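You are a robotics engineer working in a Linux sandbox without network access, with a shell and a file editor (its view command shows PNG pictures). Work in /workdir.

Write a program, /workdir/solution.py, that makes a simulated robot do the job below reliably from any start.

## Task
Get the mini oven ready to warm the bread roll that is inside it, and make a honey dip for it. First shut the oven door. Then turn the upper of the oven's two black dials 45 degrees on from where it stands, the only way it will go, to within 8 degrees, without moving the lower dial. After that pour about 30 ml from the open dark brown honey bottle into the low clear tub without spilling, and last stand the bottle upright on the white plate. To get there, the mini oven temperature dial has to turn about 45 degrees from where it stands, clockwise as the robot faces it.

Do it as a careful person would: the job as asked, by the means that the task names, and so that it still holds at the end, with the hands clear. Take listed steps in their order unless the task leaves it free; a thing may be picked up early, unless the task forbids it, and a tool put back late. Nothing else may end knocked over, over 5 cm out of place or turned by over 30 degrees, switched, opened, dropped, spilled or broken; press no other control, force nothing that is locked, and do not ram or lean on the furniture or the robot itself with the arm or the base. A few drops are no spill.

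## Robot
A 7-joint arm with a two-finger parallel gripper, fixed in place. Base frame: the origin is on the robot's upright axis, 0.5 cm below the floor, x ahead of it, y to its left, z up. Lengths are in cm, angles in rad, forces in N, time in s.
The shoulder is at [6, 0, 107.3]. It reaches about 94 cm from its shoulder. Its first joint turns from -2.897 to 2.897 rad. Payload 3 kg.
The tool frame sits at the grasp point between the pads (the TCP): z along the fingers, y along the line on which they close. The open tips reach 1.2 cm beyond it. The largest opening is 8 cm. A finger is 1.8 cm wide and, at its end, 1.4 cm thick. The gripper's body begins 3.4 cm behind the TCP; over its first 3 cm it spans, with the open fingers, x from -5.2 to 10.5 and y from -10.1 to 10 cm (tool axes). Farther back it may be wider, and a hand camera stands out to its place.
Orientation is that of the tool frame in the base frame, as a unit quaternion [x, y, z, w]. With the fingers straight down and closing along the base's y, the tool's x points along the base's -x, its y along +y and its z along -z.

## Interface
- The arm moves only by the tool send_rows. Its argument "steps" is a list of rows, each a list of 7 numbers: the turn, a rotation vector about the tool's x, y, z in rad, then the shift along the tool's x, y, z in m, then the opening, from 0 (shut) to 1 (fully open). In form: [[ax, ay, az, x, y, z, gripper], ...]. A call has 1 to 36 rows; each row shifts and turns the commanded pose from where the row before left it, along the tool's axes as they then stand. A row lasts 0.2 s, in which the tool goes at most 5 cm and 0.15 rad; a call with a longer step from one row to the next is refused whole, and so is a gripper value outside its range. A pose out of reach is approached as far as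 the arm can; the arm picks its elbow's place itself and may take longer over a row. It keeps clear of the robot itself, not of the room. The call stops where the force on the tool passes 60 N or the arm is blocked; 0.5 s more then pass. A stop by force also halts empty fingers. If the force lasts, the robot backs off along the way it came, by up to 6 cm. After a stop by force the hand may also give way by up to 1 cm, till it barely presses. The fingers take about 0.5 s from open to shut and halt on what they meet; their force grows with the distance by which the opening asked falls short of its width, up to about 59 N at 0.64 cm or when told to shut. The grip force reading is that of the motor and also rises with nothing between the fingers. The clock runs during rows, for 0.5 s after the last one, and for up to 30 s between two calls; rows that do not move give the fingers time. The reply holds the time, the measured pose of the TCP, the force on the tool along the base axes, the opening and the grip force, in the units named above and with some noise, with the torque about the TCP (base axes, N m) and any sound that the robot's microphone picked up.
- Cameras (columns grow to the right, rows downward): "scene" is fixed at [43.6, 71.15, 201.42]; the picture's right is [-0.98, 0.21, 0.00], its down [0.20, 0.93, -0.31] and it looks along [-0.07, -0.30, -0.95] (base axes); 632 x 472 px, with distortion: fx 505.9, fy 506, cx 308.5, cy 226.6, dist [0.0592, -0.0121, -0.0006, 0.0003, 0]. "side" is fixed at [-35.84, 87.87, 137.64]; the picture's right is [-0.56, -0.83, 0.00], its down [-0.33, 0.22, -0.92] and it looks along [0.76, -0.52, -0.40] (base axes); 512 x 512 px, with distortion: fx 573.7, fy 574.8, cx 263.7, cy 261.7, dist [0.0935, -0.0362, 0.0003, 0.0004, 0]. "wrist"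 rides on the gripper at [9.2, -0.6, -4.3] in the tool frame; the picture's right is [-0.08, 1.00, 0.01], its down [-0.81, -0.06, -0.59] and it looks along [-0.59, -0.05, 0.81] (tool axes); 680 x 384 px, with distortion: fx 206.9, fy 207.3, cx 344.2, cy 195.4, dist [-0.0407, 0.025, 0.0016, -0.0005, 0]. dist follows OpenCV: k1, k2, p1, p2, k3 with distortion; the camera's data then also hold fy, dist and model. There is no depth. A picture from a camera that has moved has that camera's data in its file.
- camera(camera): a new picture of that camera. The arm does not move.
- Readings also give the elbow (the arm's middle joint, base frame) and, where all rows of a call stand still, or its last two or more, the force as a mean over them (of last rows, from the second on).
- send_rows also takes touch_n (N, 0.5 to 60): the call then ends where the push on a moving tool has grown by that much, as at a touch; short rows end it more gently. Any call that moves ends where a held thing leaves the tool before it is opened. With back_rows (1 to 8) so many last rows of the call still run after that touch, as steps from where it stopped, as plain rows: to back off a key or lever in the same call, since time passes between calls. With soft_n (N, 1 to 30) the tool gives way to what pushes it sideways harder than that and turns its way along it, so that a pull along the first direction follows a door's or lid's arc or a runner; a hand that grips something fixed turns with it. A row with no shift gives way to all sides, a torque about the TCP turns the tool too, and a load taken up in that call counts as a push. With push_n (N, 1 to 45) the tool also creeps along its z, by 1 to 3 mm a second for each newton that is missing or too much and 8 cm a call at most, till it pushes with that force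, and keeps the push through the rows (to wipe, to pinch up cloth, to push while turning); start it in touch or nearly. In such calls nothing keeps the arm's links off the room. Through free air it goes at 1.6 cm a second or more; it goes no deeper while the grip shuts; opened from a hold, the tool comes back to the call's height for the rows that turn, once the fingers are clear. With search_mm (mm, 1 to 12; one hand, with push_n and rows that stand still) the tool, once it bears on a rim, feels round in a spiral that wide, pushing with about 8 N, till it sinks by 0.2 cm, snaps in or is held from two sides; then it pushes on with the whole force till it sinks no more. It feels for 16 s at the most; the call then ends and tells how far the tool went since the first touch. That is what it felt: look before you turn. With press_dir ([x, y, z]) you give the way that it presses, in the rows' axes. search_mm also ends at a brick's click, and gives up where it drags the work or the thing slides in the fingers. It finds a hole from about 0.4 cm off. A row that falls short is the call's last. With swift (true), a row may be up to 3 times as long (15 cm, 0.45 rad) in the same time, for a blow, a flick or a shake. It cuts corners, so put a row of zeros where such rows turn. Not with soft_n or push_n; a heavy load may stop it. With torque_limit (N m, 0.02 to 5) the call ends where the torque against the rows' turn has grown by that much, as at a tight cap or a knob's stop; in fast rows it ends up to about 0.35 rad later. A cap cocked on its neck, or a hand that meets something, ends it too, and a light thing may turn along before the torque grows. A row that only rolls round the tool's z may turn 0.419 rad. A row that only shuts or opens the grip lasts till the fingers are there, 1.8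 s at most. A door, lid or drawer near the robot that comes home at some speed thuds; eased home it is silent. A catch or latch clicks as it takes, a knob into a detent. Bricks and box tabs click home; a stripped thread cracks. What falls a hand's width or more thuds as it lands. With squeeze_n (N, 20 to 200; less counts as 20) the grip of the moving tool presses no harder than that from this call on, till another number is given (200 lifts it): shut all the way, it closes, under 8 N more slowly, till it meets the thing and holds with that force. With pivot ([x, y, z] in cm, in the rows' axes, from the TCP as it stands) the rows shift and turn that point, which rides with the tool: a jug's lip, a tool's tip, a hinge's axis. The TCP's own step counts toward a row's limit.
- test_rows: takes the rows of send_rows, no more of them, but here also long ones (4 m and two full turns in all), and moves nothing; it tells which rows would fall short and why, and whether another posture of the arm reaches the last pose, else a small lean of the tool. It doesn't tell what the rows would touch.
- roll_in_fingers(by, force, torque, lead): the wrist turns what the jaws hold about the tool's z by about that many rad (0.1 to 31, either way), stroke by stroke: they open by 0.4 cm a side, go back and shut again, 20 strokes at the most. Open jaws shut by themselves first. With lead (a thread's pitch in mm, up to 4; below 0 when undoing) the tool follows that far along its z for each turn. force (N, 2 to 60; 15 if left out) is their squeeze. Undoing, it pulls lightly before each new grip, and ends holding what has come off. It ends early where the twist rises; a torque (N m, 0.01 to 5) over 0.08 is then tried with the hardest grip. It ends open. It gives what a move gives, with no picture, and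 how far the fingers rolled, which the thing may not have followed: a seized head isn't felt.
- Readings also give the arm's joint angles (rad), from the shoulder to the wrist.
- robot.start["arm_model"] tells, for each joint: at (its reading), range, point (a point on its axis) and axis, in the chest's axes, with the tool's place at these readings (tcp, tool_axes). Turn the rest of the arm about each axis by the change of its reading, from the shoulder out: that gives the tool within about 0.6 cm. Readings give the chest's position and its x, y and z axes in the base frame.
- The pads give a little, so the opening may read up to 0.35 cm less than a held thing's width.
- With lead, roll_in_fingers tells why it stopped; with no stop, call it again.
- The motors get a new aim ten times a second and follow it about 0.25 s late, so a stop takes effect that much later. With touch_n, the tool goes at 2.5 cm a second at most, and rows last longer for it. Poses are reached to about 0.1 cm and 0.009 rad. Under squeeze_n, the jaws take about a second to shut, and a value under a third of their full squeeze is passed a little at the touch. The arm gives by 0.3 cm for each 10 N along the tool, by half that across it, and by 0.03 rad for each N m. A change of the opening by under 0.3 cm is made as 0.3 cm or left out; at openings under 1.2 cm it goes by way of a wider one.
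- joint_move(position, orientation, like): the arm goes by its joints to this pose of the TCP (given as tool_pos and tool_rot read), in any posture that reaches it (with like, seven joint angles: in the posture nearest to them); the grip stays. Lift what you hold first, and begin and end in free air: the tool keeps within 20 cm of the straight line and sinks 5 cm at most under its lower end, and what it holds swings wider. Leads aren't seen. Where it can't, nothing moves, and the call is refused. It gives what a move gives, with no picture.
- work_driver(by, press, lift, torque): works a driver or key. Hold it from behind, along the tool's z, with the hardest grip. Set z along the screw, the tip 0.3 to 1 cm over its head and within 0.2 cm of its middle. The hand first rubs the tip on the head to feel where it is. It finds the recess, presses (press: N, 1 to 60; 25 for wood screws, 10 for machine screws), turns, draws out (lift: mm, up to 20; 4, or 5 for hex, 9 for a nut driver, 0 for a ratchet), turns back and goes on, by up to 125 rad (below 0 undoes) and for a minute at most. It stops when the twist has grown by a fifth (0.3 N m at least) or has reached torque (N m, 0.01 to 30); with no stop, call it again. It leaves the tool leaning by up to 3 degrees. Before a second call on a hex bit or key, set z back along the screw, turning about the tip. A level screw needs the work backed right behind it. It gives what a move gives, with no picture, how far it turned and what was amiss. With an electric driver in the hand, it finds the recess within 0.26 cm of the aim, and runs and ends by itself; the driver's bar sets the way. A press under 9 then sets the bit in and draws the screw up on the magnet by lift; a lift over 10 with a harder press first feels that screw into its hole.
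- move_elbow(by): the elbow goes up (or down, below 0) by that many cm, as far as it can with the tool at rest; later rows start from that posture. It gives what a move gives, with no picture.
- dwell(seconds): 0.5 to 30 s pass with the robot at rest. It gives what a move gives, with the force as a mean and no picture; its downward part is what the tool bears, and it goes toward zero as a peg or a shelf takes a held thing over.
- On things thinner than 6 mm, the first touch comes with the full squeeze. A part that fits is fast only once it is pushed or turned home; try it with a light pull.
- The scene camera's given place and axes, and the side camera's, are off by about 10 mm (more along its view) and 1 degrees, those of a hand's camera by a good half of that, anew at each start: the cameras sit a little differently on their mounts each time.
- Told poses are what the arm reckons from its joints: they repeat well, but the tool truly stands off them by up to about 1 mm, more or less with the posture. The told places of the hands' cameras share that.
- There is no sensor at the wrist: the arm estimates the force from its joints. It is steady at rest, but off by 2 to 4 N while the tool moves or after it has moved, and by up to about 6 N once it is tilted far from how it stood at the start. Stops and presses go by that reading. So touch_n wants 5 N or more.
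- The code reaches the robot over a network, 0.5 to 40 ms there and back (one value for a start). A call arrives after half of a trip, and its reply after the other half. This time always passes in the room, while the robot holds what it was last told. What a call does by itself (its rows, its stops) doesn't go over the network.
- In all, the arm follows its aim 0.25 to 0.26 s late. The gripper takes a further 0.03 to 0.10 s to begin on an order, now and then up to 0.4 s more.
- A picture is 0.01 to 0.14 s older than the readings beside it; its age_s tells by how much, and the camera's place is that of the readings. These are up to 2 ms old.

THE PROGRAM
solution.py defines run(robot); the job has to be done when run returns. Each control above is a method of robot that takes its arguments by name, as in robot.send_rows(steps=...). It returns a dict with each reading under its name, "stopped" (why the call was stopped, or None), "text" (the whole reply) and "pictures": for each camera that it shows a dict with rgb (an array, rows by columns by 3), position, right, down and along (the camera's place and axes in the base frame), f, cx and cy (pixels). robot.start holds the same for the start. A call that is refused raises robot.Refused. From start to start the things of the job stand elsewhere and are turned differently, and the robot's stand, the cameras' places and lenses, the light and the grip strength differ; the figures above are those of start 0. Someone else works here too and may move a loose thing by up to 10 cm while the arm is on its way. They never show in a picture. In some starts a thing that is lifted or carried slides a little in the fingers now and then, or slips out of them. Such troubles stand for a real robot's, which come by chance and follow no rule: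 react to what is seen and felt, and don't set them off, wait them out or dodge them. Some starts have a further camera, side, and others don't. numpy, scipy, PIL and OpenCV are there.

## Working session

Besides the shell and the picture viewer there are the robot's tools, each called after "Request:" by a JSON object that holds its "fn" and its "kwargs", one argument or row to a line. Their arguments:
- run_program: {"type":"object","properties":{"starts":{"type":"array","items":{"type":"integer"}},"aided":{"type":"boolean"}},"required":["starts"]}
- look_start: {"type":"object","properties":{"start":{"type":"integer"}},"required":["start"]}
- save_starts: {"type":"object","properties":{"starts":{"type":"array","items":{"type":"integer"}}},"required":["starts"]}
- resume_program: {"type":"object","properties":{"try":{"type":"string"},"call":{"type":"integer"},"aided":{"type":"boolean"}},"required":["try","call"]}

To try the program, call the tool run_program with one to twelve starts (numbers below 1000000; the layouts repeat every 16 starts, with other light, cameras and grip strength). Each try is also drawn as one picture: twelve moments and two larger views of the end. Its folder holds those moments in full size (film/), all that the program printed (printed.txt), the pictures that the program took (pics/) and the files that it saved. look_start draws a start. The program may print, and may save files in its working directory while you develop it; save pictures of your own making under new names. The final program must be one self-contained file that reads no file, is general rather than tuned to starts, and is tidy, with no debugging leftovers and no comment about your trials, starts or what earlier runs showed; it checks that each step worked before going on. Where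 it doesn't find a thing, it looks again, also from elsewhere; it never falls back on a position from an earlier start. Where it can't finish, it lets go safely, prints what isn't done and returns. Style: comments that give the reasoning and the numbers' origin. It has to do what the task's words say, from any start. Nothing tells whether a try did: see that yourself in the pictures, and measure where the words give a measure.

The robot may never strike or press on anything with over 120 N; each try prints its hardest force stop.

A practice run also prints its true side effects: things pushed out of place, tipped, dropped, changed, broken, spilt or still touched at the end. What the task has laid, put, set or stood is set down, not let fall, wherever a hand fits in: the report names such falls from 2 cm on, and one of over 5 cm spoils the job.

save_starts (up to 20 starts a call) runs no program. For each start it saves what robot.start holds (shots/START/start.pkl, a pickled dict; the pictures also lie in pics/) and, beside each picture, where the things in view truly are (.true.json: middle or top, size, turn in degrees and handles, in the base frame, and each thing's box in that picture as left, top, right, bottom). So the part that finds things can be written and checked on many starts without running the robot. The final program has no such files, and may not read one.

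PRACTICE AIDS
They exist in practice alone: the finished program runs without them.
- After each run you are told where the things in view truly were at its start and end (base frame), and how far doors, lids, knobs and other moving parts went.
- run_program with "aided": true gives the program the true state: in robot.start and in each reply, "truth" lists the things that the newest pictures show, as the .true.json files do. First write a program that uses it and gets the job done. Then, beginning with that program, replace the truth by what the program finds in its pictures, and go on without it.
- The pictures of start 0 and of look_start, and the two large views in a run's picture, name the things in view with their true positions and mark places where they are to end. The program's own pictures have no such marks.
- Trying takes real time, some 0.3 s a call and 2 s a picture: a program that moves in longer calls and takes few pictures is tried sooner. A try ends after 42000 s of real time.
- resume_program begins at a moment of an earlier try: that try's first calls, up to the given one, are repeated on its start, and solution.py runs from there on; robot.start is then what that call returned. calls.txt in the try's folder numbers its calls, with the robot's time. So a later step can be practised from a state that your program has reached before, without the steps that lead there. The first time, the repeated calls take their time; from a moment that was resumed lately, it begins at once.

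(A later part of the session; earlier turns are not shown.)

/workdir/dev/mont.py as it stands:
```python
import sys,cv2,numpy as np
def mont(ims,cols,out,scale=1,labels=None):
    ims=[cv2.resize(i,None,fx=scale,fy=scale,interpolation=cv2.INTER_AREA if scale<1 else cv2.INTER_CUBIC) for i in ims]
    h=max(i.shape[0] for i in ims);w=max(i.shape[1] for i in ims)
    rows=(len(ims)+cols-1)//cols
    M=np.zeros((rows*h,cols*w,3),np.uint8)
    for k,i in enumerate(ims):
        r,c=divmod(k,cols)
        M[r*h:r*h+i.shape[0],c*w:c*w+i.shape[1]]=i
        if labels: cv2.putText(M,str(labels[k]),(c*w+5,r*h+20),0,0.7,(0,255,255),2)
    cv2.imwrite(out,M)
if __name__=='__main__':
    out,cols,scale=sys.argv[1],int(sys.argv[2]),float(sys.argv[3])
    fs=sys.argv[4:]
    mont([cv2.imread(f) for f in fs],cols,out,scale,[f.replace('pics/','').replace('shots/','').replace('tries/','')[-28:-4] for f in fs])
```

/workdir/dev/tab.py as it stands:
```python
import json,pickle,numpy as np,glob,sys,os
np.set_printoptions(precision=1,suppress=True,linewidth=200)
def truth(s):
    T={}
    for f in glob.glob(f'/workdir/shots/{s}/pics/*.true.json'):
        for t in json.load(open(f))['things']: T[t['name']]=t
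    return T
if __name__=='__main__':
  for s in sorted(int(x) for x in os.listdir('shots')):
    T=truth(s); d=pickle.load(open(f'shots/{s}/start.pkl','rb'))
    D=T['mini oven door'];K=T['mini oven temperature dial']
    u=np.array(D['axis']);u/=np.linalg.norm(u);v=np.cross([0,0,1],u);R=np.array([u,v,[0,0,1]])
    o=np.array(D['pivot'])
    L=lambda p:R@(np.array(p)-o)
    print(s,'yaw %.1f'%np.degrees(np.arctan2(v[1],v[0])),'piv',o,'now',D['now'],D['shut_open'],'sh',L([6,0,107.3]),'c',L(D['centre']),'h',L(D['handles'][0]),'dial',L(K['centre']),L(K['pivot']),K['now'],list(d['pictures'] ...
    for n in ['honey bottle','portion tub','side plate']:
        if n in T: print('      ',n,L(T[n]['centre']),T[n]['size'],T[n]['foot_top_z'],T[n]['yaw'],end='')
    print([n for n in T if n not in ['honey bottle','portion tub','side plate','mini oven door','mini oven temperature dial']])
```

```bash
cd /workdir && cat src/e_task.py
```

```text
# ---------------------------------------------------------------- the job

DIAL_TURN = 45
HONEY = 30
AFTERFLOW = 9.0     # ml that still come after the order to tip back: 0.9 s of the stream, and a last drip
ENOUGH = HONEY - AFTERFLOW / 2      # from here on, pouring once more would end farther off
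# In the level bottle the honey's surface is about 60 square cm, with its middle 10 cm behind the lip.
# One degree more lifts that much over the lip.
ML_PER_DEGREE = 60 * 10 * np.radians(1)
TRIES = 5


class Job:
    def __init__(self, robot):
        self.robot, self.arm, self.k = robot, Arm(robot), Kitchen()
        self.planner = Planner(self.arm, self.k)
        told = robot.start["pictures"]["wrist"]
        self.camera = inv(self.arm.tool) @ pose(aim(told["along"], told["right"]), told["position"])
        self.held = None        # while the bottle is held: its foot in the tool frame
        self.gripped = None     # the jaws' opening when they took it
        self.parked = None      # where the hand stood it, as long as it is known to be there still
        self.poured = None      # ml, once the pouring has begun

    # ------------------------------------------------------------ looking

    def picture(self, camera):
        load = NOTHING if self.held is None else bottle_balls(self.held, self.k.scale)
        return Picture(camera, self.robot.camera(camera=camera)["pictures"][camera], self.arm, load)

    def look(self):
        return [self.picture("wrist"), self.picture("scene")]

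    def face(self, target, distance, yaw, dip):
        """Turns the hand's camera on the target. False if the arm can't get there."""
        return self.planner.enter([[view_stage(self.k, self.camera, target, distance, yaw, dip)]]) is not None

    def seek(self, finder, what, target, pictures=None):
        """Runs a finder on the pictures, or on new ones; if it fails, looks again from other sides."""
        views = ((35, 0, 55), (40, -35, 45), (40, 35, 45), (50, 0, 70))
        if not (finder(self.k, pictures or self.look())
                or any(self.face(target, *view) and finder(self.k, self.look()) for view in views)):
            raise Trouble(f"{what} isn't to be seen")

    def find_bottle(self):
        self.seek(find_bottle, "the upright honey bottle", self.k.bottle + 8 * UP)
        if self.parked is not None and np.linalg.norm(level(self.k.bottle - self.parked)) < 0.6:
            self.k.bottle = self.parked     # the hand knows it better than the cameras
        else:
            self.parked = None

    def spot_oven(self):
        """If the arm may be what hides the oven, it draws in and turns aside, high over everything."""
        arm, shoulder = self.arm, self.arm.kin.shoulder
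        for _ in range(4):
            if spot_oven(self.k, self.picture("scene"), shoulder):
                return
            drawn_in = pose(arm.tool[:3, :3], shoulder + 35 * unit(level(arm.tool[:3, 3] - shoulder)) + 28 * UP)
            arm.move(drawn_in, turned(drawn_in, -0.4 * UP, shoulder))
        raise Trouble("the oven isn't to be seen")

    def survey(self):
        """Finds all the things. Since their shapes and the fingers' places are known, views from
        several sides also tell how the cameras really sit, which takes the error from 1 cm to 0.2."""
        k = self.k
        self.arm.jaws(8)
        self.spot_oven()
        self.face(k.at([8, -5, 8]), 50, 0, 50)
        pictures, rough = self.look(), k.hinge
        find_fingers(k, pictures[:1])
        self.seek(find_oven, "the oven", k.at([8, -5, 8]), pictures[:1])
        k.scene = np.r_[0, 0, 0, (k.hinge - rough) @ pictures[1].told[:3, :3]]
        for target, view in (([0, -5, 8], (38, -20, 42)), ([45, -3, 0], (42, 20, 52)), ([45, -3, 0], (42, -25, 50))):
            self.face(k.at(target), *view)
            pictures.append(self.picture("wrist"))
        free, outlines = dict(OVEN_FREEDOM, scale=0.03, **CAMERA_FREEDOM), [oven_with_door, finger_outline]
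        fit(k, free, outlines, pictures, (8, 6, 4, 3))
        self.seek(find_plate, "the white plate", k.at([60, 0, 0]), pictures)
        self.seek(find_tub, "the tub", k.at([45, -5, 0]), pictures)
        self.seek(find_toaster, "the toaster, which the hand has to pass,", k.at([45, 5, 5]), pictures)
        self.seek(find_bottle, "the honey bottle", k.at([20, -5, 5]), pictures)
        self.face(k.tub, 30, -10, 55)
        pictures.append(self.picture("wrist"))
        fit(k, dict(free, plate=1, tub=1, bottle=1), outlines + [plate_outline, tub_outline, bottle_outline], pictures)
        k.bottle = k.ground(k.bottle)

    def approach(self, choices, what):
        """Swings to the start of the best of several chains of stages, and gives its first way. If there is
        none, it goes by a place high in front of the oven, and as the last resort makes do with less room."""
        planner = self.planner
        for planner.least in (planner.LEAST, planner.LEAST, planner.BAREST):
            way = planner.enter(choices)
            if way:
                return way
            self.face(self.k.at([20, -5, 8]), 42, 0, 65)
        raise Trouble(f"the arm has no clear way to {what}")

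    def onward(self, stage):
        """The best way of doing a stage from the arm's present posture, or None."""
        planner = self.planner
        for planner.least in (planner.LEAST, planner.BAREST):
            plans = planner.search([stage], False)
            if plans:
                return plans[0][2]
        return None

    # ------------------------------------------------------------ the oven

    def shut_door(self):
        arm, k = self.arm, self.k
        for _ in range(TRIES):
            arm.jaws(0)
            _, out, below, *arc, away, up = self.approach([[door_stage(k)]], "the oven door").poses
            arm.move(out, below)
            if arm.try_move(*arc, step=1.3):
                arm.try_move(shifted(arc[-1], k.oven[:3, 1]), step=0.3, touch_n=15)     # home, into its catch
                arm.move(away, up)
            else:
                arm.move(shifted(arm.tool, -7 * k.oven[:3, 1]))
            arm.jaws(8)
            self.face(k.at([8, 0, 12]), 32, 0, 42)
            self.seek(find_door, "the oven door", k.at([0, -5, 10]))
            if k.door < 2:
                k.door = 0.0
                return
        raise Trouble("the door doesn't stay shut")

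    def read_dial(self):
        for view in ((20, 0, 30), (17, -15, 25), (22, 15, 35)):
            if self.face(self.k.at(DIAL), *view):
                angle = dial_angle(self.k, self.picture("wrist"), DIAL)
                if angle is not None:
                    return angle
        raise Trouble("the dial's mark isn't to be seen")

    def turn_dial(self):
        """The bottle stands in the hand's way, and has to come out of its corner for pouring anyway,
        so it is first moved in front of the shut door."""
        arm, k = self.arm, self.k
        self.park()
        before, left = self.read_dial(), DIAL_TURN
        for _ in range(TRIES):
            arm.jaws(DIAL_OPENING)
            _, near, grip, end, *leave = self.approach([[dial_stage(k, left)]], "the dial").poses
            arm.move(near)
            arm.move(grip, step=0.5)
            arm.jaws(0, squeeze=30)
            if not (abs(arm.width - 2 * DIAL_RADIUS * k.scale) < 0.5 and arm.try_move(end, turn=0.05)):
                leave = [backed(arm.tool, 3), shifted(backed(arm.tool, 6), 6 * UP)]
            arm.jaws(DIAL_OPENING)
            arm.move(*leave)
            arm.jaws(8)
            # The fin looks the same after half a turn. The reading is good to 2 degrees of the 8 allowed.
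            left = (before + DIAL_TURN - self.read_dial() + 90) % 180 - 90
            if abs(left) < 6:
                return
        raise Trouble("the dial doesn't follow the hand")

    # ------------------------------------------------------------ the bottle

    def carry(self, *poses, **options):
        """A move with the bottle in the hand."""
        width = self.arm.width
        arrived = self.arm.try_move(*poses, **options)
        if "left the tool" in (self.arm.reply["stopped"] or "") or self.arm.width < width - 1:
            self.let_go()
            raise Slipped("the bottle keeps slipping out of the fingers")
        if not arrived:
            raise Trouble(f"the arm was stopped with the bottle ({self.arm.reply['stopped']})")

    def let_go(self):
        """Frees the hand where it is, and takes it away from the bottle, back before up. If the jaws
        still have the bottle, or have caught it again by its neck, they first lower it till it stands."""
        arm, foot = self.arm, (self.arm.tool @ self.held)[:3, 3]
        self.k.bottle, self.held = self.k.ground(foot), None
        if arm.width > NECK_RADIUS:
            arm.try_move(shifted(arm.tool, self.k.bottle - foot - UP), step=0.2, touch_n=8)
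        arm.jaws(8)
        arm.move(backed(arm.tool, 6), shifted(backed(arm.tool, 8), 8 * UP), step=1.5)

    def pick(self, grips, height, later):
        """Takes the bottle in one of the grips, such that the stage given by later can follow.
        False if the bottle was elsewhere than thought or the jaws didn't get it."""
        arm, k = self.arm, self.k
        planned = k.bottle
        way = self.approach([[pick_stage(k, grip, height), later(grip.held(k))] for grip in grips], "the bottle")
        (high, near, _, *lift), (grip, yaw) = way.poses, way.detail
        self.find_bottle()
        if np.linalg.norm(k.bottle - planned) > 0.6:
            return False
        arm.jaws(grip.opening)
        arm.move(near)
        at = grip.tool(k, k.bottle, yaw)
        if bottle_is_there(k, self.look()):
            # If the pads catch the collar the jaws stay too wide: then they try a little higher.
            for higher in (0, 0.35, 0.7):
                arm.move(shifted(at, higher * UP), step=0.5)
                arm.jaws(0, squeeze=20)
                if abs(arm.width - grip.width * k.scale) < 0.35:
                    arm.jaws(0)
                    self.held, self.gripped, self.parked = inv(arm.tool) @ at @ grip.held(k), arm.width, None
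                    self.carry(*(shifted(T, higher * UP) for T in lift), step=1.5)
                    return True
                arm.jaws(grip.opening)
        arm.move(near, high, step=1.5)
        arm.jaws(8)
        self.parked = None
        self.find_bottle()
        return False

    def set_down(self, poses):
        """The bottle may have slid down in the fingers, so it is lowered by touch, slowest where it should land.
        Both forces are well over the 4 N by which the reading wanders."""
        arm, k = self.arm, self.k
        *over, hover, at, back, up = poses
        self.carry(*over, step=2)
        if arm.try_move(hover, step=0.4, touch_n=12) and arm.try_move(shifted(at, -1.5 * UP), step=0.15, touch_n=8):
            raise Trouble("the bottle found nothing to stand on")
        k.bottle, self.held = k.ground((arm.tool @ self.held)[:3, 3]), None
        arm.jaws(min(arm.width + 2, 8))
        arm.move(shifted(back, arm.tool[:3, 3] - at[:3, 3]), up, step=2)
        arm.jaws(8)

    def put_by_door(self, height):
        way = self.onward(place_stage(self.k, self.held, self.k.at(PARKING), height))
        if not way:
            raise Trouble("the arm has no clear way to set the bottle down")
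        self.set_down(way.poses)

    def park(self):
        """Stands the bottle in front of the door. The jaws centre it as they do so, which gives
        its place closely enough for the tight grip on its waist."""
        k = self.k
        for _ in range(2 * TRIES):
            self.find_bottle()
            if self.parked is not None:
                return
            spot = k.at(PARKING)
            height = spot[2] + HOVER if k.local(k.bottle)[0] < k.step else carry_height(k)
            with suppress(Slipped):
                if self.pick(NECK_GRIPS, height, lambda held: place_stage(k, held, spot, height)):
                    self.put_by_door(height)
                    self.parked = k.bottle
        raise Trouble("the bottle can't be got hold of")

    def check_counter(self):
        """The tub and the plate may have been moved since they were last seen."""
        k = self.k
        self.face(k.tub, 32, -25, 50)
        pictures = self.look()
        self.seek(find_plate, "the white plate", k.plate, pictures)
        self.seek(find_tub, "the tub", k.tub, pictures)

    def watch_flow(self, heap):
        """Looks four times a second, which is every 2 ml, till the heap stops growing or the afterflow
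        will make up the rest. The honey needs about a second to get to the floor."""
        amounts = [heap.ml]
        self.arm.rest(0.5)
        while len(amounts) < 5 or amounts[-1] > amounts[-4] + 0.5:
            amounts.append(heap.measure(self.picture("scene")))
            if amounts[-1] > max(HONEY - AFTERFLOW, amounts[0] + 1):
                return
            time.sleep(0.2)

    def dose(self, way, heap):
        """Honey that is tilted slowly hangs back and then comes all at once. So the bottle nods: it tips
        briskly, a little farther each time, and tips back when the flow ends or the tub has enough.
        Once it runs well, a nod counts for the least step's worth even if the heap's growth is hidden."""
        tilt, least_step, self.poured = FIRST_TILT, 0.5, 0.0    # the arm is true to 0.5 degrees
        while self.poured < ENOUGH and tilt < LAST_TILT:
            self.carry(tilted(self.k, self.held, *way.detail, tilt))
            self.watch_flow(heap)
            self.carry(tilted(self.k, self.held, *way.detail, tilt - 10))
            if heap.ml:
                self.arm.rest(1.5)      # for the last drip
                heap.measure(self.picture("scene"))
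            self.poured = max(heap.ml, self.poured + (self.poured > HONEY / 3) * least_step * ML_PER_DEGREE)
            tilt += np.clip((HONEY - self.poured) / ML_PER_DEGREE, least_step, 1.5)

    def pour(self, wary):
        """Brings the bottle over the tub, pours, and takes it back to the lane. If wary, it doesn't pour
        unless the scene camera makes out both the tub and the bottle's neck where they should be."""
        k = self.k
        way = self.onward(pour_stage(k, self.held))
        if way:
            self.carry(*way.poses[:len(TILTS) + 1], step=2)
            picture, now, foot = self.picture("scene"), replace(k, bottle=None), self.arm.tool @ self.held
            if not wary or (neck_is_there(now, picture, foot)
                            and find_tub(now, [picture]) and np.linalg.norm(now.tub - k.tub) < 1.2):
                self.dose(way, Heap(k, picture, apply(foot, BOTTLE_HEIGHT * k.scale * UP)))
            self.carry(*way.poses[-len(TILTS) - 1:], step=1.5)

    def pour_honey(self):
        k, doubted = self.k, None
        for _ in range(2 * TRIES):
            self.check_counter()
            # The clear tub is faint from afar. If it was doubted and is there after all, the close look counts.
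            wary = doubted is None or np.linalg.norm(k.tub - doubted) > 1
            self.face(k.bottle + 10 * UP, 30, 0, 50)
            self.park()
            with suppress(Slipped):
                if self.pick([WAIST_GRIP], carry_height(k, SAG), lambda held: pour_stage(k, held)):
                    # The jaws settle by 0.15 cm at most. More means that the bottle has slid on the way up.
                    if abs(self.arm.width - self.gripped) < 0.18:
                        self.pour(wary)
                        doubted = k.tub
                    self.put_by_door(carry_height(k, SAG))
            if self.poured is not None:
                if self.poured < ENOUGH:
                    raise Trouble(f"only {self.poured:.0f} ml of honey are to be seen in the tub")
                return
        raise Trouble("the bottle can't be brought over the tub")

    def onto_plate(self, held):
        return place_stage(self.k, held, self.k.ground(self.k.plate), carry_height(self.k))

    def put_on_plate(self):
        """It looks twice on the way, and follows the plate if that has been moved. Where this grip
        can't follow, the bottle goes back, to be taken another way."""
        k = self.k
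        for _ in range(TRIES):
            planned, way = k.plate, self.onward(self.onto_plate(self.held))
            if not way:
                break
            for stop in way.poses[:2]:
                self.carry(stop, step=2)
                if find_plate(k, self.look()) and np.linalg.norm(k.plate - planned) > 1:
                    break
            else:
                return self.set_down(way.poses[2:])
        return self.put_by_door(carry_height(k))

    def stand_on_plate(self):
        """A level hand can't get down onto the plate, so the bottle goes there by its neck."""
        k = self.k
        self.find_bottle()
        for _ in range(2 * TRIES):
            self.check_counter()
            with suppress(Slipped):
                if self.pick(NECK_GRIPS, carry_height(k), self.onto_plate):
                    self.put_on_plate()
            self.face(k.bottle + 6 * UP, 35, -15, 50)
            self.seek(find_plate, "the white plate", k.plate)
            self.find_bottle()
            if np.linalg.norm(level(k.bottle - k.plate)) < 2.5:
                return
        raise Trouble("the bottle doesn't come to stand on the plate")

    def give_up(self):
        """Leaves the bottle standing, by the door or else right under the hand, and the hand open and clear.
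        A bottle that can't be brought upright is safer in the hand."""
        arm, setbacks = self.arm, suppress(Trouble, self.robot.Refused)
        with setbacks:
            if self.held is not None:
                self.put_by_door(carry_height(self.k, SAG))
        with setbacks:
            if self.held is None:
                arm.jaws(8)
                arm.try_move(backed(arm.tool, 4), touch_n=10)
            elif (arm.tool @ self.held)[2, 2] > 0.99:
                self.let_go()


def run(robot):
    job = Job(robot)
    steps = [("find the things", job.survey), ("shut the oven door", job.shut_door),
             ("turn the upper dial", job.turn_dial), ("pour the honey", job.pour_honey),
             ("stand the bottle on the plate", job.stand_on_plate)]
    for done, (_, step) in enumerate(steps):
        try:
            step()
        except (Trouble, robot.Refused) as trouble:
            job.give_up()
            print(f"Stopped: {trouble}. Not done: {', '.join(name for name, _ in steps[done:])}.")
            return
    print(f"Done, with about {job.poured:.0f} ml of honey in the tub.")
```

```bash
cd /workdir && cat src/c1_vision.py src/c2_outlines.py
```

```text
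# ---------------------------------------------------------------- seeing

# Things are found by laying their outlines over the pictures. An outline has a row for each
# of its points: the point, the direction in which the line runs, and what is to be seen there.
HIDDEN, EDGE, DARK_LEFT, BRIGHT_LINE, DARK_LINE = range(5)


def sample(image, pixels):
    flat = pixels.reshape(-1, 2)
    rows = np.resize(flat, (len(flat) // 1000 + 1, 1000, 2)).astype(np.float32)
    values = cv2.remap(image, rows, None, cv2.INTER_LINEAR, borderMode=cv2.BORDER_REPLICATE)
    return values.reshape(-1, image.shape[2])[:len(flat)].reshape(*pixels.shape[:-1], -1)


class Picture:
    def __init__(self, camera, data, arm, load=NOTHING):
        self.camera, self.tool, self.width = camera, arm.tool, arm.width
        self.arm_balls = arm_balls(arm.kin, arm.joints, np.vstack([finger_balls(arm.width), load]))[:2]
        self.told = pose(aim(data["along"], data["right"]), data["position"])
        self.focal, self.centre = np.array([data["f"], data.get("fy", data["f"])]), np.array([data["cx"], data["cy"]])
        self.distortion = data.get("dist", [0] * 5)
        self.rgb = cv2.GaussianBlur(np.asarray(data["rgb"], np.float32), (0, 0), 0.6)
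        self.size = np.array(self.rgb.shape[1::-1])

    def pose(self, k):
        off = getattr(k, self.camera)
        return self.told @ pose(rot(off[:3]), off[3:])

    def eye(self, k):
        return self.pose(k)[:3, 3]

    def project(self, k, points):
        """Pixels, and which of them lie in the picture."""
        x, y, z = np.moveaxis(apply(inv(self.pose(k)), points), -1, 0)
        x, y = x / np.maximum(z, 1), y / np.maximum(z, 1)
        k1, k2, p1, p2, k3 = self.distortion
        widest = 1.2 * ((self.size / 2 / self.focal) ** 2).sum()     # the lens model ends near the corners
        r2 = np.minimum(x * x + y * y, widest)
        radial = 1 + r2 * (k1 + r2 * (k2 + r2 * k3)) + 2 * (p1 * y + p2 * x) * (r2 < widest)
        pixels = np.stack([x * radial + p2 * r2, y * radial + p1 * r2], -1) * self.focal + self.centre
        return pixels, (z > 1) & ((pixels > 2) & (pixels < self.size - 3)).all(-1)

    def grain(self, blur):
        """The direction of the edges around each pixel, as the cosine and sine of twice its angle.
        Its length is near 1 by a lone edge, however faint, and near 0 in clutter or on a blank."""
        shade = np.log(self.rgb + 20)
        gx, gy = (cv2.Sobel(shade, -1, *order, scale=1 / 8) for order in ((1, 0), (0, 1)))
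        parts = np.dstack([(gy * gy - gx * gx).mean(2), (-2 * gx * gy).mean(2), (gx * gx + gy * gy).mean(2)])
        parts = cv2.GaussianBlur(parts / np.sqrt(parts[..., 2:] + 1e-4), (0, 0), blur)
        return parts[..., :2] / (parts[..., 2:] + 0.03 / (1 + blur))

    def edges(self, k, outline, reach):
        """Looks across the outline, up to reach pixels, for what should be there. Gives, for its
        points in view, their numbers, the pixels found, the normals, and how clear each is (0 to 1)."""
        points, kind = outline[:, :3], outline[:, 6].astype(int)
        pixels, inside = self.project(k, points)
        index = np.flatnonzero(inside & (kind != HIDDEN) & in_sight(*self.arm_balls, self.eye(k), points)[0]
                               & ~k.hides(self.eye(k), points))
        pixels = pixels[index]
        along = unit(self.project(k, points[index] + 0.05 * outline[index, 3:6])[0] - pixels)
        right = along[:, ::-1] * (-1, 1)
        steps = np.arange(-reach - 2, reach + 2.1, 0.25)
        profile = np.mean([sample(self.rgb, (pixels + a * along)[:, None] + steps[:, None] * right[:, None])
                           for a in (-1.5, 0, 1.5)], 0) if len(index) else np.empty((0, len(steps), 3))
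        before, middle, after = profile[:, :-16], profile[:, 8:-8], profile[:, 16:]
        shade = np.sqrt((before + after).mean(2) / 2 + 20)
        rise = profile[:, 10:-6] - profile[:, 6:-10]
        ridge = (middle - (before + after) / 2).mean(2) / 2
        slope = np.abs(after - before).mean(2) / 8
        strength = np.choose(kind[index, None], [0, np.sqrt((rise ** 2).mean(2)), rise.mean(2),
                                                 ridge - slope, -ridge - slope])
        peak = strength >= ndimage.maximum_filter1d(strength, 7, 1, mode="constant", cval=np.inf)
        strength = np.where(peak, np.maximum(strength, 0), 0) / shade
        best = (strength * np.exp(-2 * (steps[8:-8] / reach) ** 2)).argmax(1)
        clear = np.clip(strength[np.arange(len(index)), best] / 0.5 - 0.2, 0, 1)
        return index, pixels + steps[8:-8][best, None] * right, right, clear


def fit(k, free, outlines, pictures, reaches=(6, 4, 3)):
    """Shifts the named fields of the kitchen till the outlines lie on the pictures' edges.
    free gives, for each field, how far off it may well be."""
    first = {name: np.array(getattr(k, name), float) for name in free}
    ends = np.cumsum([value.size for value in first.values()])

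    def adopt(x):
        for (name, value), part in zip(first.items(), np.split(x, ends)):
            setattr(k, name, value + part.reshape(value.shape) * free[name])

    def outline(picture):
        return np.vstack([draw(k, picture) for draw in outlines])

    def misses(x):
        adopt(x)
        return np.concatenate([((p.project(k, outline(p)[index, :3])[0] - pixels) * normals).sum(1)
                               for p, (index, pixels, normals, _) in zip(pictures, found)])

    x, unity = np.zeros(ends[-1]), np.eye(ends[-1])
    for reach in reaches:
        found = [p.edges(k, outline(p), reach) for p in pictures]
        clear = np.concatenate([f[3] for f in found])
        miss = misses(x)
        J = np.column_stack([(misses(x + 0.002 * e) - miss) / 0.002 for e in unity])
        step = np.zeros_like(x)
        # Edges that disagree with the rest belong to something else, and count less and less.
        for tolerance in np.geomspace(reach, reach / 5, 12):
            weight = clear / (1 + ((miss + J @ step) / tolerance) ** 2) ** 2
            step = -np.linalg.solve(J.T * weight @ J + unity, J.T @ (weight * miss) + x)
        x = x + step
        adopt(x)


def support(k, draw, pictures):
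    """The share of an outline's points in view that lie on an edge; 0 if little of it is in view."""
    hits, count = [], 0
    for p in pictures:
        outline = draw(k, p)
        index, pixels, _, clear = p.edges(k, outline, 4)
        hits.extend(clear * (np.linalg.norm(pixels - p.project(k, outline[index, :3])[0], axis=1) < 1.3))
        count = max(count, (outline[:, 6] != HIDDEN).sum())
    return np.sum(hits) / max(len(hits), 0.6 * count)


def likely_places(k, name, draw, places, pictures, spacing, count):
    """Tries a thing's outline at all the places, which lie about spacing cm apart.
    Gives (score, place) for the best few that are well apart."""
    middle = places.mean(0)
    trial, scores = replace(k, **{name: middle}), np.zeros(len(places))
    for p in pictures:
        outline = draw(trial, p)
        outline = outline[outline[:, 6] != HIDDEN]
        grain = p.grain(max(1, 0.5 * spacing * p.focal[0] / np.linalg.norm(p.eye(k) - middle)))
        for part in np.array_split(np.arange(len(places)), len(places) // 500 + 1):
            points = outline[:, :3] + places[part, None] - middle
            pixels, inside = p.project(k, points)
            x, y = np.moveaxis(p.project(k, points + 0.05 * outline[:, 3:6])[0] - pixels, -1, 0)
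            cos, sin = np.moveaxis(sample(grain, pixels), -1, 0)
            scores[part] += (inside * (cos * (x * x - y * y) + sin * 2 * x * y) / (x * x + y * y + 1e-9)).mean(1)
    best = []
    while len(best) < count and scores.max() > 0:
        best.append((scores.max(), places[scores.argmax()]))
        scores[np.linalg.norm(places - best[-1][1], axis=1) < 3 * spacing] = 0
    return best


def grid(*ranges):
    """All points with their coordinates from the given (first, last, step)."""
    axes = [np.arange(first, last + step / 2, step) for first, last, step in ranges]
    return np.stack(np.meshgrid(*axes), -1).reshape(-1, len(axes))


# ---------------------------------------------------------------- outlines

def lines(corners, kind, count=8):
    """Points along the lines from corner to corner, leaving out the corners, which are round."""
    part = (np.arange(count)[:, None] + 1) / (count + 1)
    return np.vstack([np.column_stack([a + part * (b - a), np.tile([*unit(b - a), kind], (count, 1))])
                      for a, b in zip(corners, corners[1:])])


def ring(centre, axes, radius, kind, count=40):
    """A circle about the third of the axes, anticlockwise."""
    angle = np.arange(count) * 2 * np.pi / count
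    out = np.column_stack([np.cos(angle), np.sin(angle)]) @ axes[:, :2].T
    return np.column_stack([centre + radius * out, np.cross(axes[:, 2], out), np.full(count, kind)])


def drum(far, near, radius, eye, kind, count=24):
    """The silhouette of a cylinder: its far end's half circle, its two sides, and its near end's."""
    axis = unit(near - far)
    axes = aim(axis, eye - near)
    aside = np.dot(eye - near, axes[:, 0])
    cos = min(radius / aside, 1)
    ends = [ring(end, axes, radius, kind, count) for end in (far, near)]
    front = np.cos(np.arange(count) * 2 * np.pi / count) > cos
    ends[0][~front, 6], ends[1][front, 6] = HIDDEN, HIDDEN
    a, b = (radius * axes @ (cos, side * np.sqrt(1 - cos * cos), 0) for side in (1, -1))
    side_kind = kind if cos < 1 else HIDDEN
    return np.vstack([ends[0], lines([far + a, near + a], side_kind, count // 3),
                      lines([near + b, far + b], side_kind, count // 3), ends[1]])


# The oven's edges that show in any light: of its top, the seam in the top, and the dials' panel.
OVEN_EDGES = (([(13, 0.9, 23.35), (-20.9, 0.9, 23.35), (-20.9, 30.5, 23.35)], EDGE),
              ([(-20.9, 30.5, 23.75), (21.9, 30.5, 23.75)], EDGE),
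              ([(13.2, 1, 23.5), (13.2, 30.5, 23.5)], EDGE),
              ([(21.9, 30.5, 23.35), (21.9, -0.15, 23.35), (21.9, -0.15, -0.6), (14.6, -0.15, -0.6)], EDGE),
              ([(14.6, -0.15, -0.6), (14.6, -0.15, 23.2)], DARK_LEFT),
              ([(21.9, -0.15, 23.2), (14.6, -0.15, 23.2)], DARK_LEFT))
# The black frame of the shut door and its window, on the inner and on the outer face.
DOOR_INSIDE = (([(-21.45, 0.4, 0), (-21.45, 0.3, 23.35), (13.85, 0.3, 23.35), (13.85, 0.4, 0)], DARK_LEFT),
               ([(10.7, 0.8, 3.45), (-18.75, 0.8, 3.45), (-18.75, 0.7, 20.6), (10.7, 0.7, 20.6)], EDGE),
               ([(10.65, -0.1, 3.45), (10.65, -0.1, 20.6)], EDGE))
DOOR_OUTSIDE = (([(13.85, -0.5, 23.25), (-21.6, -0.5, 23.25), (-21.6, -0.4, -0.1), (13.85, -0.4, -0.1)], DARK_LEFT),
                ([(10.6, 0.2, 20.6), (10.6, 0.2, 3.8), (-18.5, 0.2, 3.8)], DARK_LEFT))


def oven_outline(k, picture):
    return np.vstack([lines(k.at(corners), kind) for corners, kind in OVEN_EDGES])


def door_outline(k, picture):
    turn = door_turn(k.door)
    side = (k.local(picture.eye(k)) @ turn)[1]
    return np.vstack([lines(k.at(corners @ turn.T), kind if seen else HIDDEN)
                      for edges, seen in ((DOOR_INSIDE, side > 3), (DOOR_OUTSIDE, side < -3))
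                      for corners, kind in edges])


def oven_with_door(k, picture):
    return np.vstack([oven_outline(k, picture), door_outline(k, picture)])


def finger_outline(k, picture):
    """The fingers' backs and tips, and the seam beside each black pad."""
    edges = ([(0.9, 2.52, -2.08), (0.9, 1.35, -0.48), (0.9, 1.33, 1.0), (0.9, 0.1, 1.0)],
             [(0.9, 0.81, -0.5), (0.9, 0.81, 1.0)])
    return np.vstack([lines(apply(picture.tool, np.add(corners, (0, picture.width / 2, 0)) * (1, side, 1)), EDGE, 4)
                      for side in (-1, 1) for corners in edges])


def toaster_outline(k, picture):
    """Its two black slots, the lever's slit, and the dark plinth's front."""
    def slot(left, right):
        return [(left, -8.4, 18.8), (right, -8.4, 18.8), (right, 8.4, 18.8), (left, 8.4, 18.8), (left, -8.4, 18.8)]

    edges = ((slot(-4.2, -1.25), DARK_LEFT), (slot(1.25, 4.2), DARK_LEFT),
             ([(0, -13.3, 6), (0, -13.3, 13)], DARK_LINE),
             ([(5, -13.3, 1), (-5, -13.3, 1)], DARK_LEFT))
    return np.vstack([lines(k.at(k.local(k.toaster) + np.multiply(corners, k.toaster_size)), kind, 6)
                      for corners, kind in edges])


def tub_outline(k, picture):
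    """Its white rim, and the fainter rim of its floor."""
    return np.vstack([ring(k.tub + 5.9 * k.scale * UP, np.eye(3), TUB_RIM * k.scale, BRIGHT_LINE),
                      ring(k.tub + 0.2 * k.scale * UP, np.eye(3), TUB_FLOOR * k.scale, EDGE, 20)])


def plate_outline(k, picture):
    return ring(k.plate + 1.85 * k.scale * UP, np.eye(3), PLATE_RADIUS * k.scale, EDGE)


def bottle_outline(k, picture):
    foot, shoulder, collar, lip = k.bottle + np.outer((0.4, 11.9, 15.3, BOTTLE_HEIGHT), UP) * k.scale
    neck = drum(collar, lip, NECK_RADIUS * k.scale, picture.eye(k), EDGE, 12)
    return np.vstack([drum(foot, shoulder, 3.7 * k.scale, picture.eye(k), EDGE), neck[12:]])
```

```bash
cd /workdir && cat src/c3_finding.py; cat dev/sv.py; cat dev/off.py
```

```text
# ---------------------------------------------------------------- finding things

OVEN_FREEDOM = dict(hinge=3.0, yaw=0.05, door=3.0)
# The cameras are told to be about 1 cm and 1 degree off, the hand's by half of that.
CAMERA_FREEDOM = dict(wrist=(0.01, 0.01, 0.01, 0.7, 0.7, 0.7), scene=(0.02, 0.02, 0.02, 2, 2, 3))


def room_direction(k, picture, height):
    """The direction, up to quarter turns, along which most level edges of the room run."""
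    points = grid((-50, 140, 0.5), (-90, 140, 0.5), (height, height, 1))
    pixels, inside = picture.project(k, points)
    points, pixels = points[inside], pixels[inside]
    cos, sin = sample(picture.grain(2), pixels).T
    angle = np.arctan2(sin, cos) / 2
    stretch = np.stack([picture.project(k, points + step)[0] - pixels for step in np.eye(3)[:2]], -1)
    x, y = np.linalg.solve(stretch, np.stack([np.cos(angle), np.sin(angle)], -1)[..., None])[..., 0].T
    votes = np.bincount(np.round(np.degrees(np.arctan2(y, x))).astype(int) % 90, (cos ** 2 + sin ** 2) ** 2, 90)
    return np.radians(ndimage.gaussian_filter1d(votes, 1.5, mode="wrap").argmax())


def spot_oven(k, picture, shoulder):
    """Finds the oven roughly in the scene picture, anywhere within reach and facing the robot."""
    places = shoulder + grid((-30, 104, 2), (-104, 104, 2), (-32, -8, 8))
    distance = np.linalg.norm(places - shoulder, axis=1)
    places = places[picture.project(k, places)[1] & (distance > 40) & (distance < 105)]
    direction = room_direction(k, picture, shoulder[2] - 20)
    for door in (88.0, 70.0, 50.0, 30.0):
        trials = []
        for yaw in direction + np.arange(4) * np.pi / 2:
            ahead = places[unit(level(places - shoulder)) @ (-np.sin(yaw), np.cos(yaw), 0) > 0.3]
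            if len(ahead):
                guess = replace(k, yaw=yaw, door=door)
                trials += [replace(guess, hinge=place)
                           for _, place in likely_places(guess, "hinge", oven_with_door, ahead, [picture], 2, 6)]
        if adopt_best(k, trials, OVEN_FREEDOM, oven_with_door, [picture], 0.62):
            return True
    return False


def adopt_best(k, trials, free, draw, pictures, least, looks_right=None):
    """Fits each trial kitchen, and makes the best supported one k's own if its support reaches least.
    That is about half of the outline: more where the whole room's clutter is searched, less for the clear tub."""
    for trial in trials:
        fit(trial, free, [draw], pictures, (8, 5, 4, 3))
    trials = [trial for trial in trials if looks_right is None or looks_right(trial, pictures)]
    scores = [support(trial, draw, pictures) for trial in trials]
    if max(scores, default=0) < least:
        return False
    vars(k).update(vars(trials[np.argmax(scores)]))
    return True


def find(k, name, draw, places, spacing, pictures, free, least, looks_right=None):
    trials = [replace(k, **{name: place}) for _, place in likely_places(k, name, draw, places, pictures, spacing, 6)]
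    return adopt_best(k, trials, free, draw, pictures, least, looks_right)


def colours(k, points, pictures):
    """The colours at those of the points that are in view, each against its picture's median colour."""
    found = [np.empty((0, 3))]
    for p in pictures:
        pixels, inside = p.project(k, points)
        seen = inside & in_sight(*p.arm_balls, p.eye(k), points)[0] & ~k.hides(p.eye(k), points)
        found.append((sample(p.rgb, pixels)[seen] + 5) / (np.median(p.rgb[::4, ::4], (0, 1)) + 5))
    return np.vstack(found)


def plate_is_white(k, pictures):
    """Its rim is nearly colourless and as bright as the room, which tells it from a coloured plate."""
    rim = colours(k, ring(k.plate + 1.5 * UP, np.eye(3), 0.85 * PLATE_RADIUS * k.scale, EDGE)[:, :3], pictures)
    return len(rim) > 10 and np.median(rim.min(1) / rim.max(1)) > 0.75 and np.median(rim) > 0.9


def bottle_is_brown(k, pictures):
    """It stands free, and its wall is dark and, where no label or mirror image covers it, reddish."""
    wall = colours(k, np.vstack([ring(k.bottle + h * k.scale * UP, np.eye(3), r * k.scale, EDGE, 16)[:, :3]
                                 for h, r in ((4, 3.5), (8, 3.5), (11.5, 3.5), (12.5, 3.2), (16.5, 1.3))]), pictures)
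    if len(wall) < 10 or k.gap(k.bottle + 10 * UP, ("bottle", "others")) < BODY_RADIUS - 1.5:
        return False
    return np.percentile(wall[:, 1], 30) < 0.6 and np.percentile(wall[:, 0] / wall[:, 1], 80) > 1.2


def around(k, place, reach, spacing):
    return place + grid((-reach, reach, spacing), (-reach, reach, spacing), (0, 0, 1)) @ k.oven[:3, :3].T


def find_fingers(k, pictures):
    """Where the hand camera sits, roughly: at the shift that puts the white fingers and their black pads right."""
    shifts = grid(*[(-2.1, 2.1, 0.15)] * 3)
    white, black = [(1.07, -0.3), (1.07, 0.7), (1.6, -1.3), (2.0, -2.0)], [(0.55, -0.3), (0.55, 0.75)] * 2
    contrast = 0
    for p in pictures:
        marks = apply(p.tool, [(0.9, side * (p.width / 2 + y), z) for y, z in white + black for side in (-1, 1)])
        pixels = p.project(Kitchen(), marks - (shifts @ p.told[:3, :3].T)[:, None])[0]
        contrast += sample(cv2.GaussianBlur(p.rgb, (0, 0), 3), pixels).mean(2) @ np.repeat((1, -1), 8)
    k.wrist = np.r_[0, 0, 0, shifts[contrast.argmax()]]
    fit(k, dict(wrist=(0, 0, 0, 0.5, 0.5, 0.5)), [finger_outline], pictures, (8, 6, 4))


def find_oven(k, pictures):
    """From a rough place, which may be 6 cm off."""
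    places = k.hinge + grid(*[(-7, 7, 1)] * 3)
    return find(k, "hinge", oven_with_door, places, 1, pictures, OVEN_FREEDOM, 0.5)


def find_door(k, pictures):
    trials = [replace(k, door=angle) for angle in range(0, 91, 4)]
    return adopt_best(k, trials, dict(door=2), door_outline, pictures, 0.4)


def find_plate(k, pictures):
    """The first search spans the counter beside the oven, and gives that counter's height.
    Later ones go a little beyond the 10 cm by which someone may have moved a thing."""
    if k.plate is None:
        places, free = k.at(grid((32, 100, 1.5), (-12, 24, 1.5), (-12, 8, 2))), 2.0
    else:
        places, free = around(k, k.plate, 12, 1.5), (2, 2, 0)
    return find(k, "plate", plate_outline, places, 1.5, pictures, dict(plate=free), 0.45, plate_is_white)


def find_tub(k, pictures):
    top = k.local(k.plate)[2]
    places = k.at(grid((30, 75, 0.7), (-16, 8, 0.7), (top, top, 1))) if k.tub is None else around(k, k.tub, 12, 0.7)
    return find(k, "tub", tub_outline, places, 0.7, pictures, dict(tub=(1, 1, 0)), 0.25)


def find_toaster(k, pictures):
    """Its proportions aren't tied to the oven's, and its height shifts the slots most, so several are tried."""
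    top = k.local(k.plate)[2]
    places = k.at(grid((32, 60, 1), (6, 30, 1), (top, top, 1)))
    sized = [replace(k, toaster_size=(1, 1, height)) for height in np.arange(0.84, 1.21, 0.04)]
    trials = [replace(guess, toaster=place) for guess in sized
              for _, place in likely_places(guess, "toaster", toaster_outline, places, pictures, 1, 1)]
    return adopt_best(k, trials, dict(toaster=(1, 1, 0), toaster_size=0.05), toaster_outline, pictures, 0.45)


def find_bottle(k, pictures):
    """The silhouette depends on the side it is seen from, so a wide stretch is searched patch by patch."""
    if k.bottle is None:
        patches = k.at(grid((-20, 55, 12.5), (-10, 3, 12.5), (0, 0, 1)))
    else:
        patches = around(k, k.bottle, 10, 10)
    unknown, found = replace(k, bottle=None), []
    for patch in patches:
        places = k.ground(around(k, patch, 6.3, 0.7))
        found += likely_places(unknown, "bottle", bottle_outline, places, pictures, 0.7, 3)
    found.sort(key=lambda best: -best[0])
    return adopt_best(k, [replace(k, bottle=place) for _, place in found[:10]], dict(bottle=(1, 1, 0)),
                      bottle_outline, pictures, 0.45, bottle_is_brown)


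def bottle_is_there(k, pictures):
    """A last look from close by, where the hand hides much of it: it fails if the bottle shows elsewhere."""
    now = replace(k)
    return not find_bottle(now, pictures) or np.linalg.norm(now.bottle - k.bottle) < 1


def neck_is_there(k, picture, foot):
    """Whether the held bottle's dark neck shows where the pose of its foot puts it.
    If not, the bottle has slid in the fingers by over 2 cm, and the stream might miss the tub."""
    neck = colours(k, apply(foot, grid((-0.5, 0.5, 0.5), (-0.5, 0.5, 0.5), (16, 17.5, 0.25)) * k.scale), [picture])
    return len(neck) < 10 or np.percentile(neck[:, 1], 10) < 0.6


def dial_angle(k, picture, centre):
    """Degrees clockwise from the top at which a dial's mark stands, or None if it can't be made out.
    The dial is only some 30 pixels wide, so it is drawn finely (drum, fin, white mark), blurred like
    the picture, and turned and shifted till the drawing explains the picture best."""
    fine, half = 8, int(3.2 * picture.focal[0] / np.linalg.norm(picture.eye(k) - k.at(centre)))
    pixel, inside = picture.project(k, k.at(centre - (0, DIAL_DRUM, 0)))
    corner = np.round(pixel) - half
    seen = sample(picture.rgb, corner + grid(*[(0, 2 * half - 1, 1)] * 2)).mean(1)
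    round_part = [(DIAL_RADIUS * np.cos(a), y, DIAL_RADIUS * np.sin(a))
                  for a in np.arange(32) / 5 for y in (0, -DIAL_DRUM)]
    fin = list(itertools.product((-0.37, 0.37), (-DIAL_DRUM, -DIAL_FIN), (-1.42, 1.42)))
    mark = list(itertools.product((-0.13, 0.13), (-DIAL_FIN,), (0.25, 1.4)))

    def unexplained(x):
        layers = np.zeros((2, 2 * half * fine, 2 * half * fine), np.float32)
        for layer, part in ((0, round_part), (0, fin), (1, mark)):
            pixels = picture.project(k, k.at(centre + part @ rot([0, x[0], 0]).T))[0] - corner + 10 * x[1:]
            cv2.fillConvexPoly(layers[layer], cv2.convexHull(np.int32((pixels + 0.5) * fine)), 1)
        drawn = [cv2.GaussianBlur(cv2.resize(layer, (2 * half,) * 2, interpolation=cv2.INTER_AREA), (0, 0), 1.1)
                 for layer in layers]
        basis = np.column_stack([np.ones(len(seen)), grid(*[(0, 2 * half - 1, 1)] * 2)] + [d.ravel() for d in drawn])
        return np.var(seen - basis @ np.linalg.lstsq(basis, seen, rcond=None)[0]) / (np.var(seen) + 1e-6)

    rough = min(grid((-np.pi, np.pi, 0.2), (-0.2, 0.2, 0.2), (-0.2, 0.2, 0.2)), key=unexplained)
    best = minimize(unexplained, rough, method="Nelder-Mead",
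                    options=dict(initial_simplex=np.vstack([rough, rough + 0.1 * np.eye(3)]), xatol=0.003))
    return np.degrees(best.x[0]) if inside and best.fun < 0.35 else None


class Heap:
    """The honey in the tub, measured by how far it has spread; the arm's force reading is far too
    rough to weigh it. It spreads in a circle round the stream, as far as the tub's wall lets it.
    Seen from the side, it is 0.52 * sqrt(d) cm thick at d cm inside that circle,
    so that 30 ml all but cover the floor."""
    CELL = 0.2

    def __init__(self, k, empty, mouth):
        self.k, self.ml = replace(k, bottle=None), 0.0
        self.cells = around(k, k.tub + 0.4 * UP, TUB_RADIUS, self.CELL)
        middles = around(k, mouth, 2, self.CELL)
        self.radius = np.linalg.norm(level(self.cells - k.tub), axis=1) / k.scale
        self.distances = np.linalg.norm(level(self.cells - middles[:, None]), axis=2)
        # The stream falls straight from the bottle's mouth: a middle 1 cm aside has to explain 20 cells more.
        self.agreement, self.doubt = 0, 20 * ((middles - mouth) ** 2).sum(1)
        self.bare = np.median(self.colours(empty)[self.inside_rim(empty) & self.past_arm(empty)], 0)

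    def colours(self, picture):
        return sample(picture.rgb, picture.project(self.k, self.cells)[0]) + 2

    def inside_rim(self, picture):
        """The cells that show through the tub's opening, clear of its white rim and the things around."""
        k, eye = self.k, picture.eye(self.k)
        rays = eye - self.cells
        at_rim = np.linalg.norm(level(self.cells + rays / rays[:, 2:] * 5.5 - k.tub), axis=1) / k.scale
        return ~k.hides(eye, self.cells) & (np.maximum(at_rim, self.radius) < TUB_RIM - 0.4)

    def past_arm(self, picture):
        return in_sight(*picture.arm_balls, picture.eye(self.k), self.cells)[0]

    def yellow(self, picture, ratio=1.2):
        """Against the bare floor, honey has a fifth more green than blue, even where it shines.
        Along its blurred border, it ends where its colour has fallen to half."""
        side = round(len(self.cells) ** 0.5)
        _, green, blue = (self.colours(picture) / self.bare).T.reshape(3, side, side)
        tinted = green > ratio * blue + 0.15 * (ratio - 1)
        strong = green - blue > ndimage.maximum_filter(green - blue, 7) / 2
        return (tinted & (strong | ndimage.minimum_filter(tinted, 5))).ravel()

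    def measure(self, picture):
        """Gives the honey's amount in ml. Each middle has one circle that is as large as the
        honey in view; the one that has agreed best with all pictures fills in what is hidden."""
        # The balls hide more than the arm itself does, and what is deep yellow is plainly not the arm.
        seen = self.inside_rim(picture) & (self.past_arm(picture) | self.yellow(picture, 1.6))
        honey, floor = self.yellow(picture) & seen, self.radius < TUB_FLOOR - 0.1
        if (honey & floor).any():
            radii = np.sort(self.distances[:, seen & floor], 1)[:, :honey.sum()][:, -1]
            inside = (self.distances <= radii[:, None]) & floor
            self.agreement += (inside == honey)[:, seen].sum(1) - self.doubt
            best = self.agreement.argmax()
            thickness = 0.52 * np.sqrt(radii[best] - self.distances[best, inside[best]]).mean()
            self.ml = np.where(seen, honey, inside[best]).sum() * self.CELL ** 2 * thickness
        return self.ml
# sv.py runs.. : replays survey (+door check) from the saved pictures of any run; error of the dial's place
exec(open('/workdir/dev/off.py').read())
def start_of(run):
    f=f'/workdir/runs/{run}/start.pkl';n=int(run[9:])
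    if os.path.exists(f): s=pickle.load(open(f,'rb'));return s,load(run)[5]['truth']
    return pickle.load(open(f'/workdir/shots/{n}/start.pkl','rb')),tab.truth(n)
class RB:
    class Refused(Exception): pass
class Replay(Job):
    def __init__(s,run):
        r=RB();r.start,s.tr=start_of(run);Job.__init__(s,r);s.files=[f for f in sorted(glob.glob(f'/workdir/runs/{run}/pics/*.png')) if '/000_' not in f];s.n=0;s.P=[]
        D=s.tr['mini oven door'];u=unit(D['axis']);s.K=Kitchen(np.array(D['pivot']),np.arctan2(u[1],u[0]),tab.truth(int(run[9:])%16)['side plate']['size'][0]/20,88.)
    def face(s,*a):
        s.arm.swing=lambda g,q:put(s.arm,q);return Job.face(s,*a)
    def picture(s,c):
        while c not in s.files[s.n]: s.n+=1
        d=pic(s.files[s.n]);s.n+=1;a=s.arm
        if c=='wrist':
            T=pose(aim(d['along'],d['right']),d['position'])@inv(s.camera);q=a.kin.solve(a.joints[None],T[None,:3,:3],T[None,:3,3],60)[0][0]
            a.reply=dict(a.reply,**{"joint angles":list(q),"tool_pos":T[:3,3],"tool_rot":Rotation.from_matrix(T[:3,:3]).as_quat()})
        p=Picture(c,d,a);p.file=d['file'];s.P.append(p);return p
    def err(s,k=None): k=k or s.k;return (10*(k.at(DIAL)-s.K.at(DIAL))@s.K.oven[:3,:3]).round()
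def replay(run):
    J=Replay(run);J.arm.jaws=lambda *a:0;J.survey();return J
if __name__=='__main__':
  for run in sys.argv[1:]:
    J=replay(run);k=J.k;print(run,'dial err mm',J.err(),'scale %.3f/%.3f'%(k.scale,J.K.scale),'yaw %.1f door %.1f'%(np.degrees(k.yaw-J.K.yaw+np.pi)%360-180,k.door),np.degrees(k.wrist[:3]),k.wrist[3:],flush=True)
    pickle.dump(dict(vars(k)),open(f'/tmp/k_{run}.pkl','wb'))
  if len(sys.argv)==2: mont([draw(k,p,[oven_with_door,finger_outline,plate_outline,tub_outline,bottle_outline],gamma=.5) for p in J.P if p.camera=='wrist'][:2],1,'viz/a.png',1)
# offline harness: loads src + e4 helpers
import sys,glob,pickle,time
sys.path.insert(0,'/workdir/dev')
for f in sorted(glob.glob('/workdir/src/*.py')): exec(compile(open(f).read(),f,'exec'))
import tab
np.set_printoptions(precision=2, suppress=True, linewidth=200)
def true_kitchen(tr):
    D=tr["mini oven door"];u = unit(D["axis"]);f = lambda t: np.array([*t["centre"][:2], t["foot_top_z"][0]])
    k=Kitchen(np.array(D["pivot"]),np.arctan2(u[1],u[0]), tr["side plate"]["size"][0] / 20, D['now'], f(tr["honey bottle"]), f(tr["portion tub"]), f(tr["side plate"]))
    k.toaster=k.at([43.3,16.2,k.local(k.tub)[2]]);return k
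class Fake:
    def __init__(s,n): s.start=pickle.load(open(f'/workdir/shots/{n}/start.pkl','rb'))
def setup(n):
    arm=Arm(Fake(n));k=true_kitchen(tab.truth(n));return arm,k,Planner(arm,k)
def put(arm,q):
    R,p=arm.kin.forward(q)[:2];arm.reply=dict(arm.reply,**{"joint angles":list(q),"tool_pos":p[0],"tool_rot":Rotation.from_matrix(R[0]).as_quat()})
from mont import mont
def proj(p,X):
    T=pose(aim(p['along'],p['right']),p['position']);K=np.array([[p['f'],0,p['cx']],[0,p['fy'],p['cy']],[0,0,1]])
    return cv2.projectPoints(apply(inv(T),np.atleast_2d(X)),np.zeros(3),np.zeros(3),K,np.array(p['dist'],float))[0][:,0]
import json
def pic(f):
    d=json.load(open(f[:-4]+'.json'));d['rgb']=cv2.imread(f)[...,::-1].copy();d['file']=f;return d
def load(run):
    log=pickle.load(open(f'/workdir/runs/{run}/log.pkl','rb'));fs=[f for f in sorted(glob.glob(f'/workdir/runs/{run}/pics/*.png'),key=lambda f:int(f.split('/')[-1].split('_')[0])) if '/000_' not in f]
    assert len(fs)==len(log),(len(fs),len(log))
    for l,f in zip(log,fs): l['file']=f
    return log
RUNS=['010_start1','010_start3','010_start7']+['011_start%d'%i for i in (2,4,5,6,8,9,10,11,13,14,15)]
def Pic(l):
    n=int(l['file'].split('start')[1].split('/')[0]);arm=Arm(Fake(n if os.path.exists(f'/workdir/shots/{n}') else n%16));T=l['tool']
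    q=np.array(l['joints']) if 'joints' in l else arm.kin.solve(arm.joints[None],T[None,:3,:3],T[None,:3,3],60)[0][0]
    arm.reply=dict(arm.reply,**{"joint angles":list(q),"tool_pos":T[:3,3],"tool_rot":Rotation.from_matrix(T[:3,:3]).as_quat(),'width':l['width']})
    p=Picture(l['cam'],pic(l['file']),arm);p.tag=l['tag']
    if 'joints' not in l: b=np.vstack([WRIST,HAND,finger_balls(l['width'])]);p.arm_balls=(apply(T,b[:,:3])[None],b[:,3])
    return p
import os
def first(log,tag,cam='wrist'):
    return next((l for l in log if l['tag']==tag and l['cam']==cam),None)
def draw(k,p,outlines,z=2,reach=3,gamma=.7):
    im=cv2.resize((255*(p.rgb[...,::-1]/255)**gamma).astype(np.uint8),None,fx=z,fy=z,interpolation=cv2.INTER_CUBIC)
    for o in outlines:
        O=o(k,p);i,px,n,c=p.edges(k,O,reach);m=p.project(k,O[i,:3])[0]
        for a,b,w in zip(m,px,c): cv2.circle(im,tuple(((a+.5)*z-.5).round().astype(int).tolist()),1,(0,255,0) if w>.4 and np.linalg.norm(a-b)<1.3 else (0,0,255),-1)
    return im
```

```bash
cd /workdir; time python3 dev/sv.py 026_start312; ls runs | tr '\n' ' '; nproc
```

```text
026_start312 dial err mm [-1. -1. -0.] scale 0.981/0.975 yaw -0.3 door 87.7 [-0.44 -0.23  0.42] [-0.2  -0.12  1.06]
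002_start0 003_start0 004_start0 005_start0 006_start0 007_start0 007_start3 007_start6 007_start7 009_start0 010_start1 010_start3 010_start7 011_start10 011_start11 011_start13 011_start14 011_start15 011_start2 011_start3 011_start4 011_start5 011_start6 011_start8 011_start9 012_start0 012_start1 012_start11 012_start7 013_start0 014_start0 015_start0 016_start100 016_start101 016_start102 016_start103 016_start104 016_start107 016_start108 016_start110 016_start111 016_start97 016_start98 016_start99 017_start103 017_start112 017_start119 017_start121 017_start122 017_start123 017_start124 017_start125 017_start14 017_start3 017_start8 017_start99 018_start212 018_start213 018_start214 018_start215 018_start216 018_start217 018_start218 018_start219 018_start220 018_start221 018_start222 018_start223 019_start220 020_start0 020_start1 020_start212 020_start213 020_start216 020_start217 020_start218 020_start220 020_start222 020_start223 021_start220 021_start224 021_start225 021_start226 021_start227 021_start230 021_start231 021_start235 021_start237 021_start99 022_start304 022_start305 022_start306 022_start307 022_start308 022_start309 022_start310 022_start311 022_start312 022_start317 022_start318 022_start319 023_start312 025_start312 026_start312 2
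real	0m14.179s
user	0m14.070s
sys	0m0.439s
```

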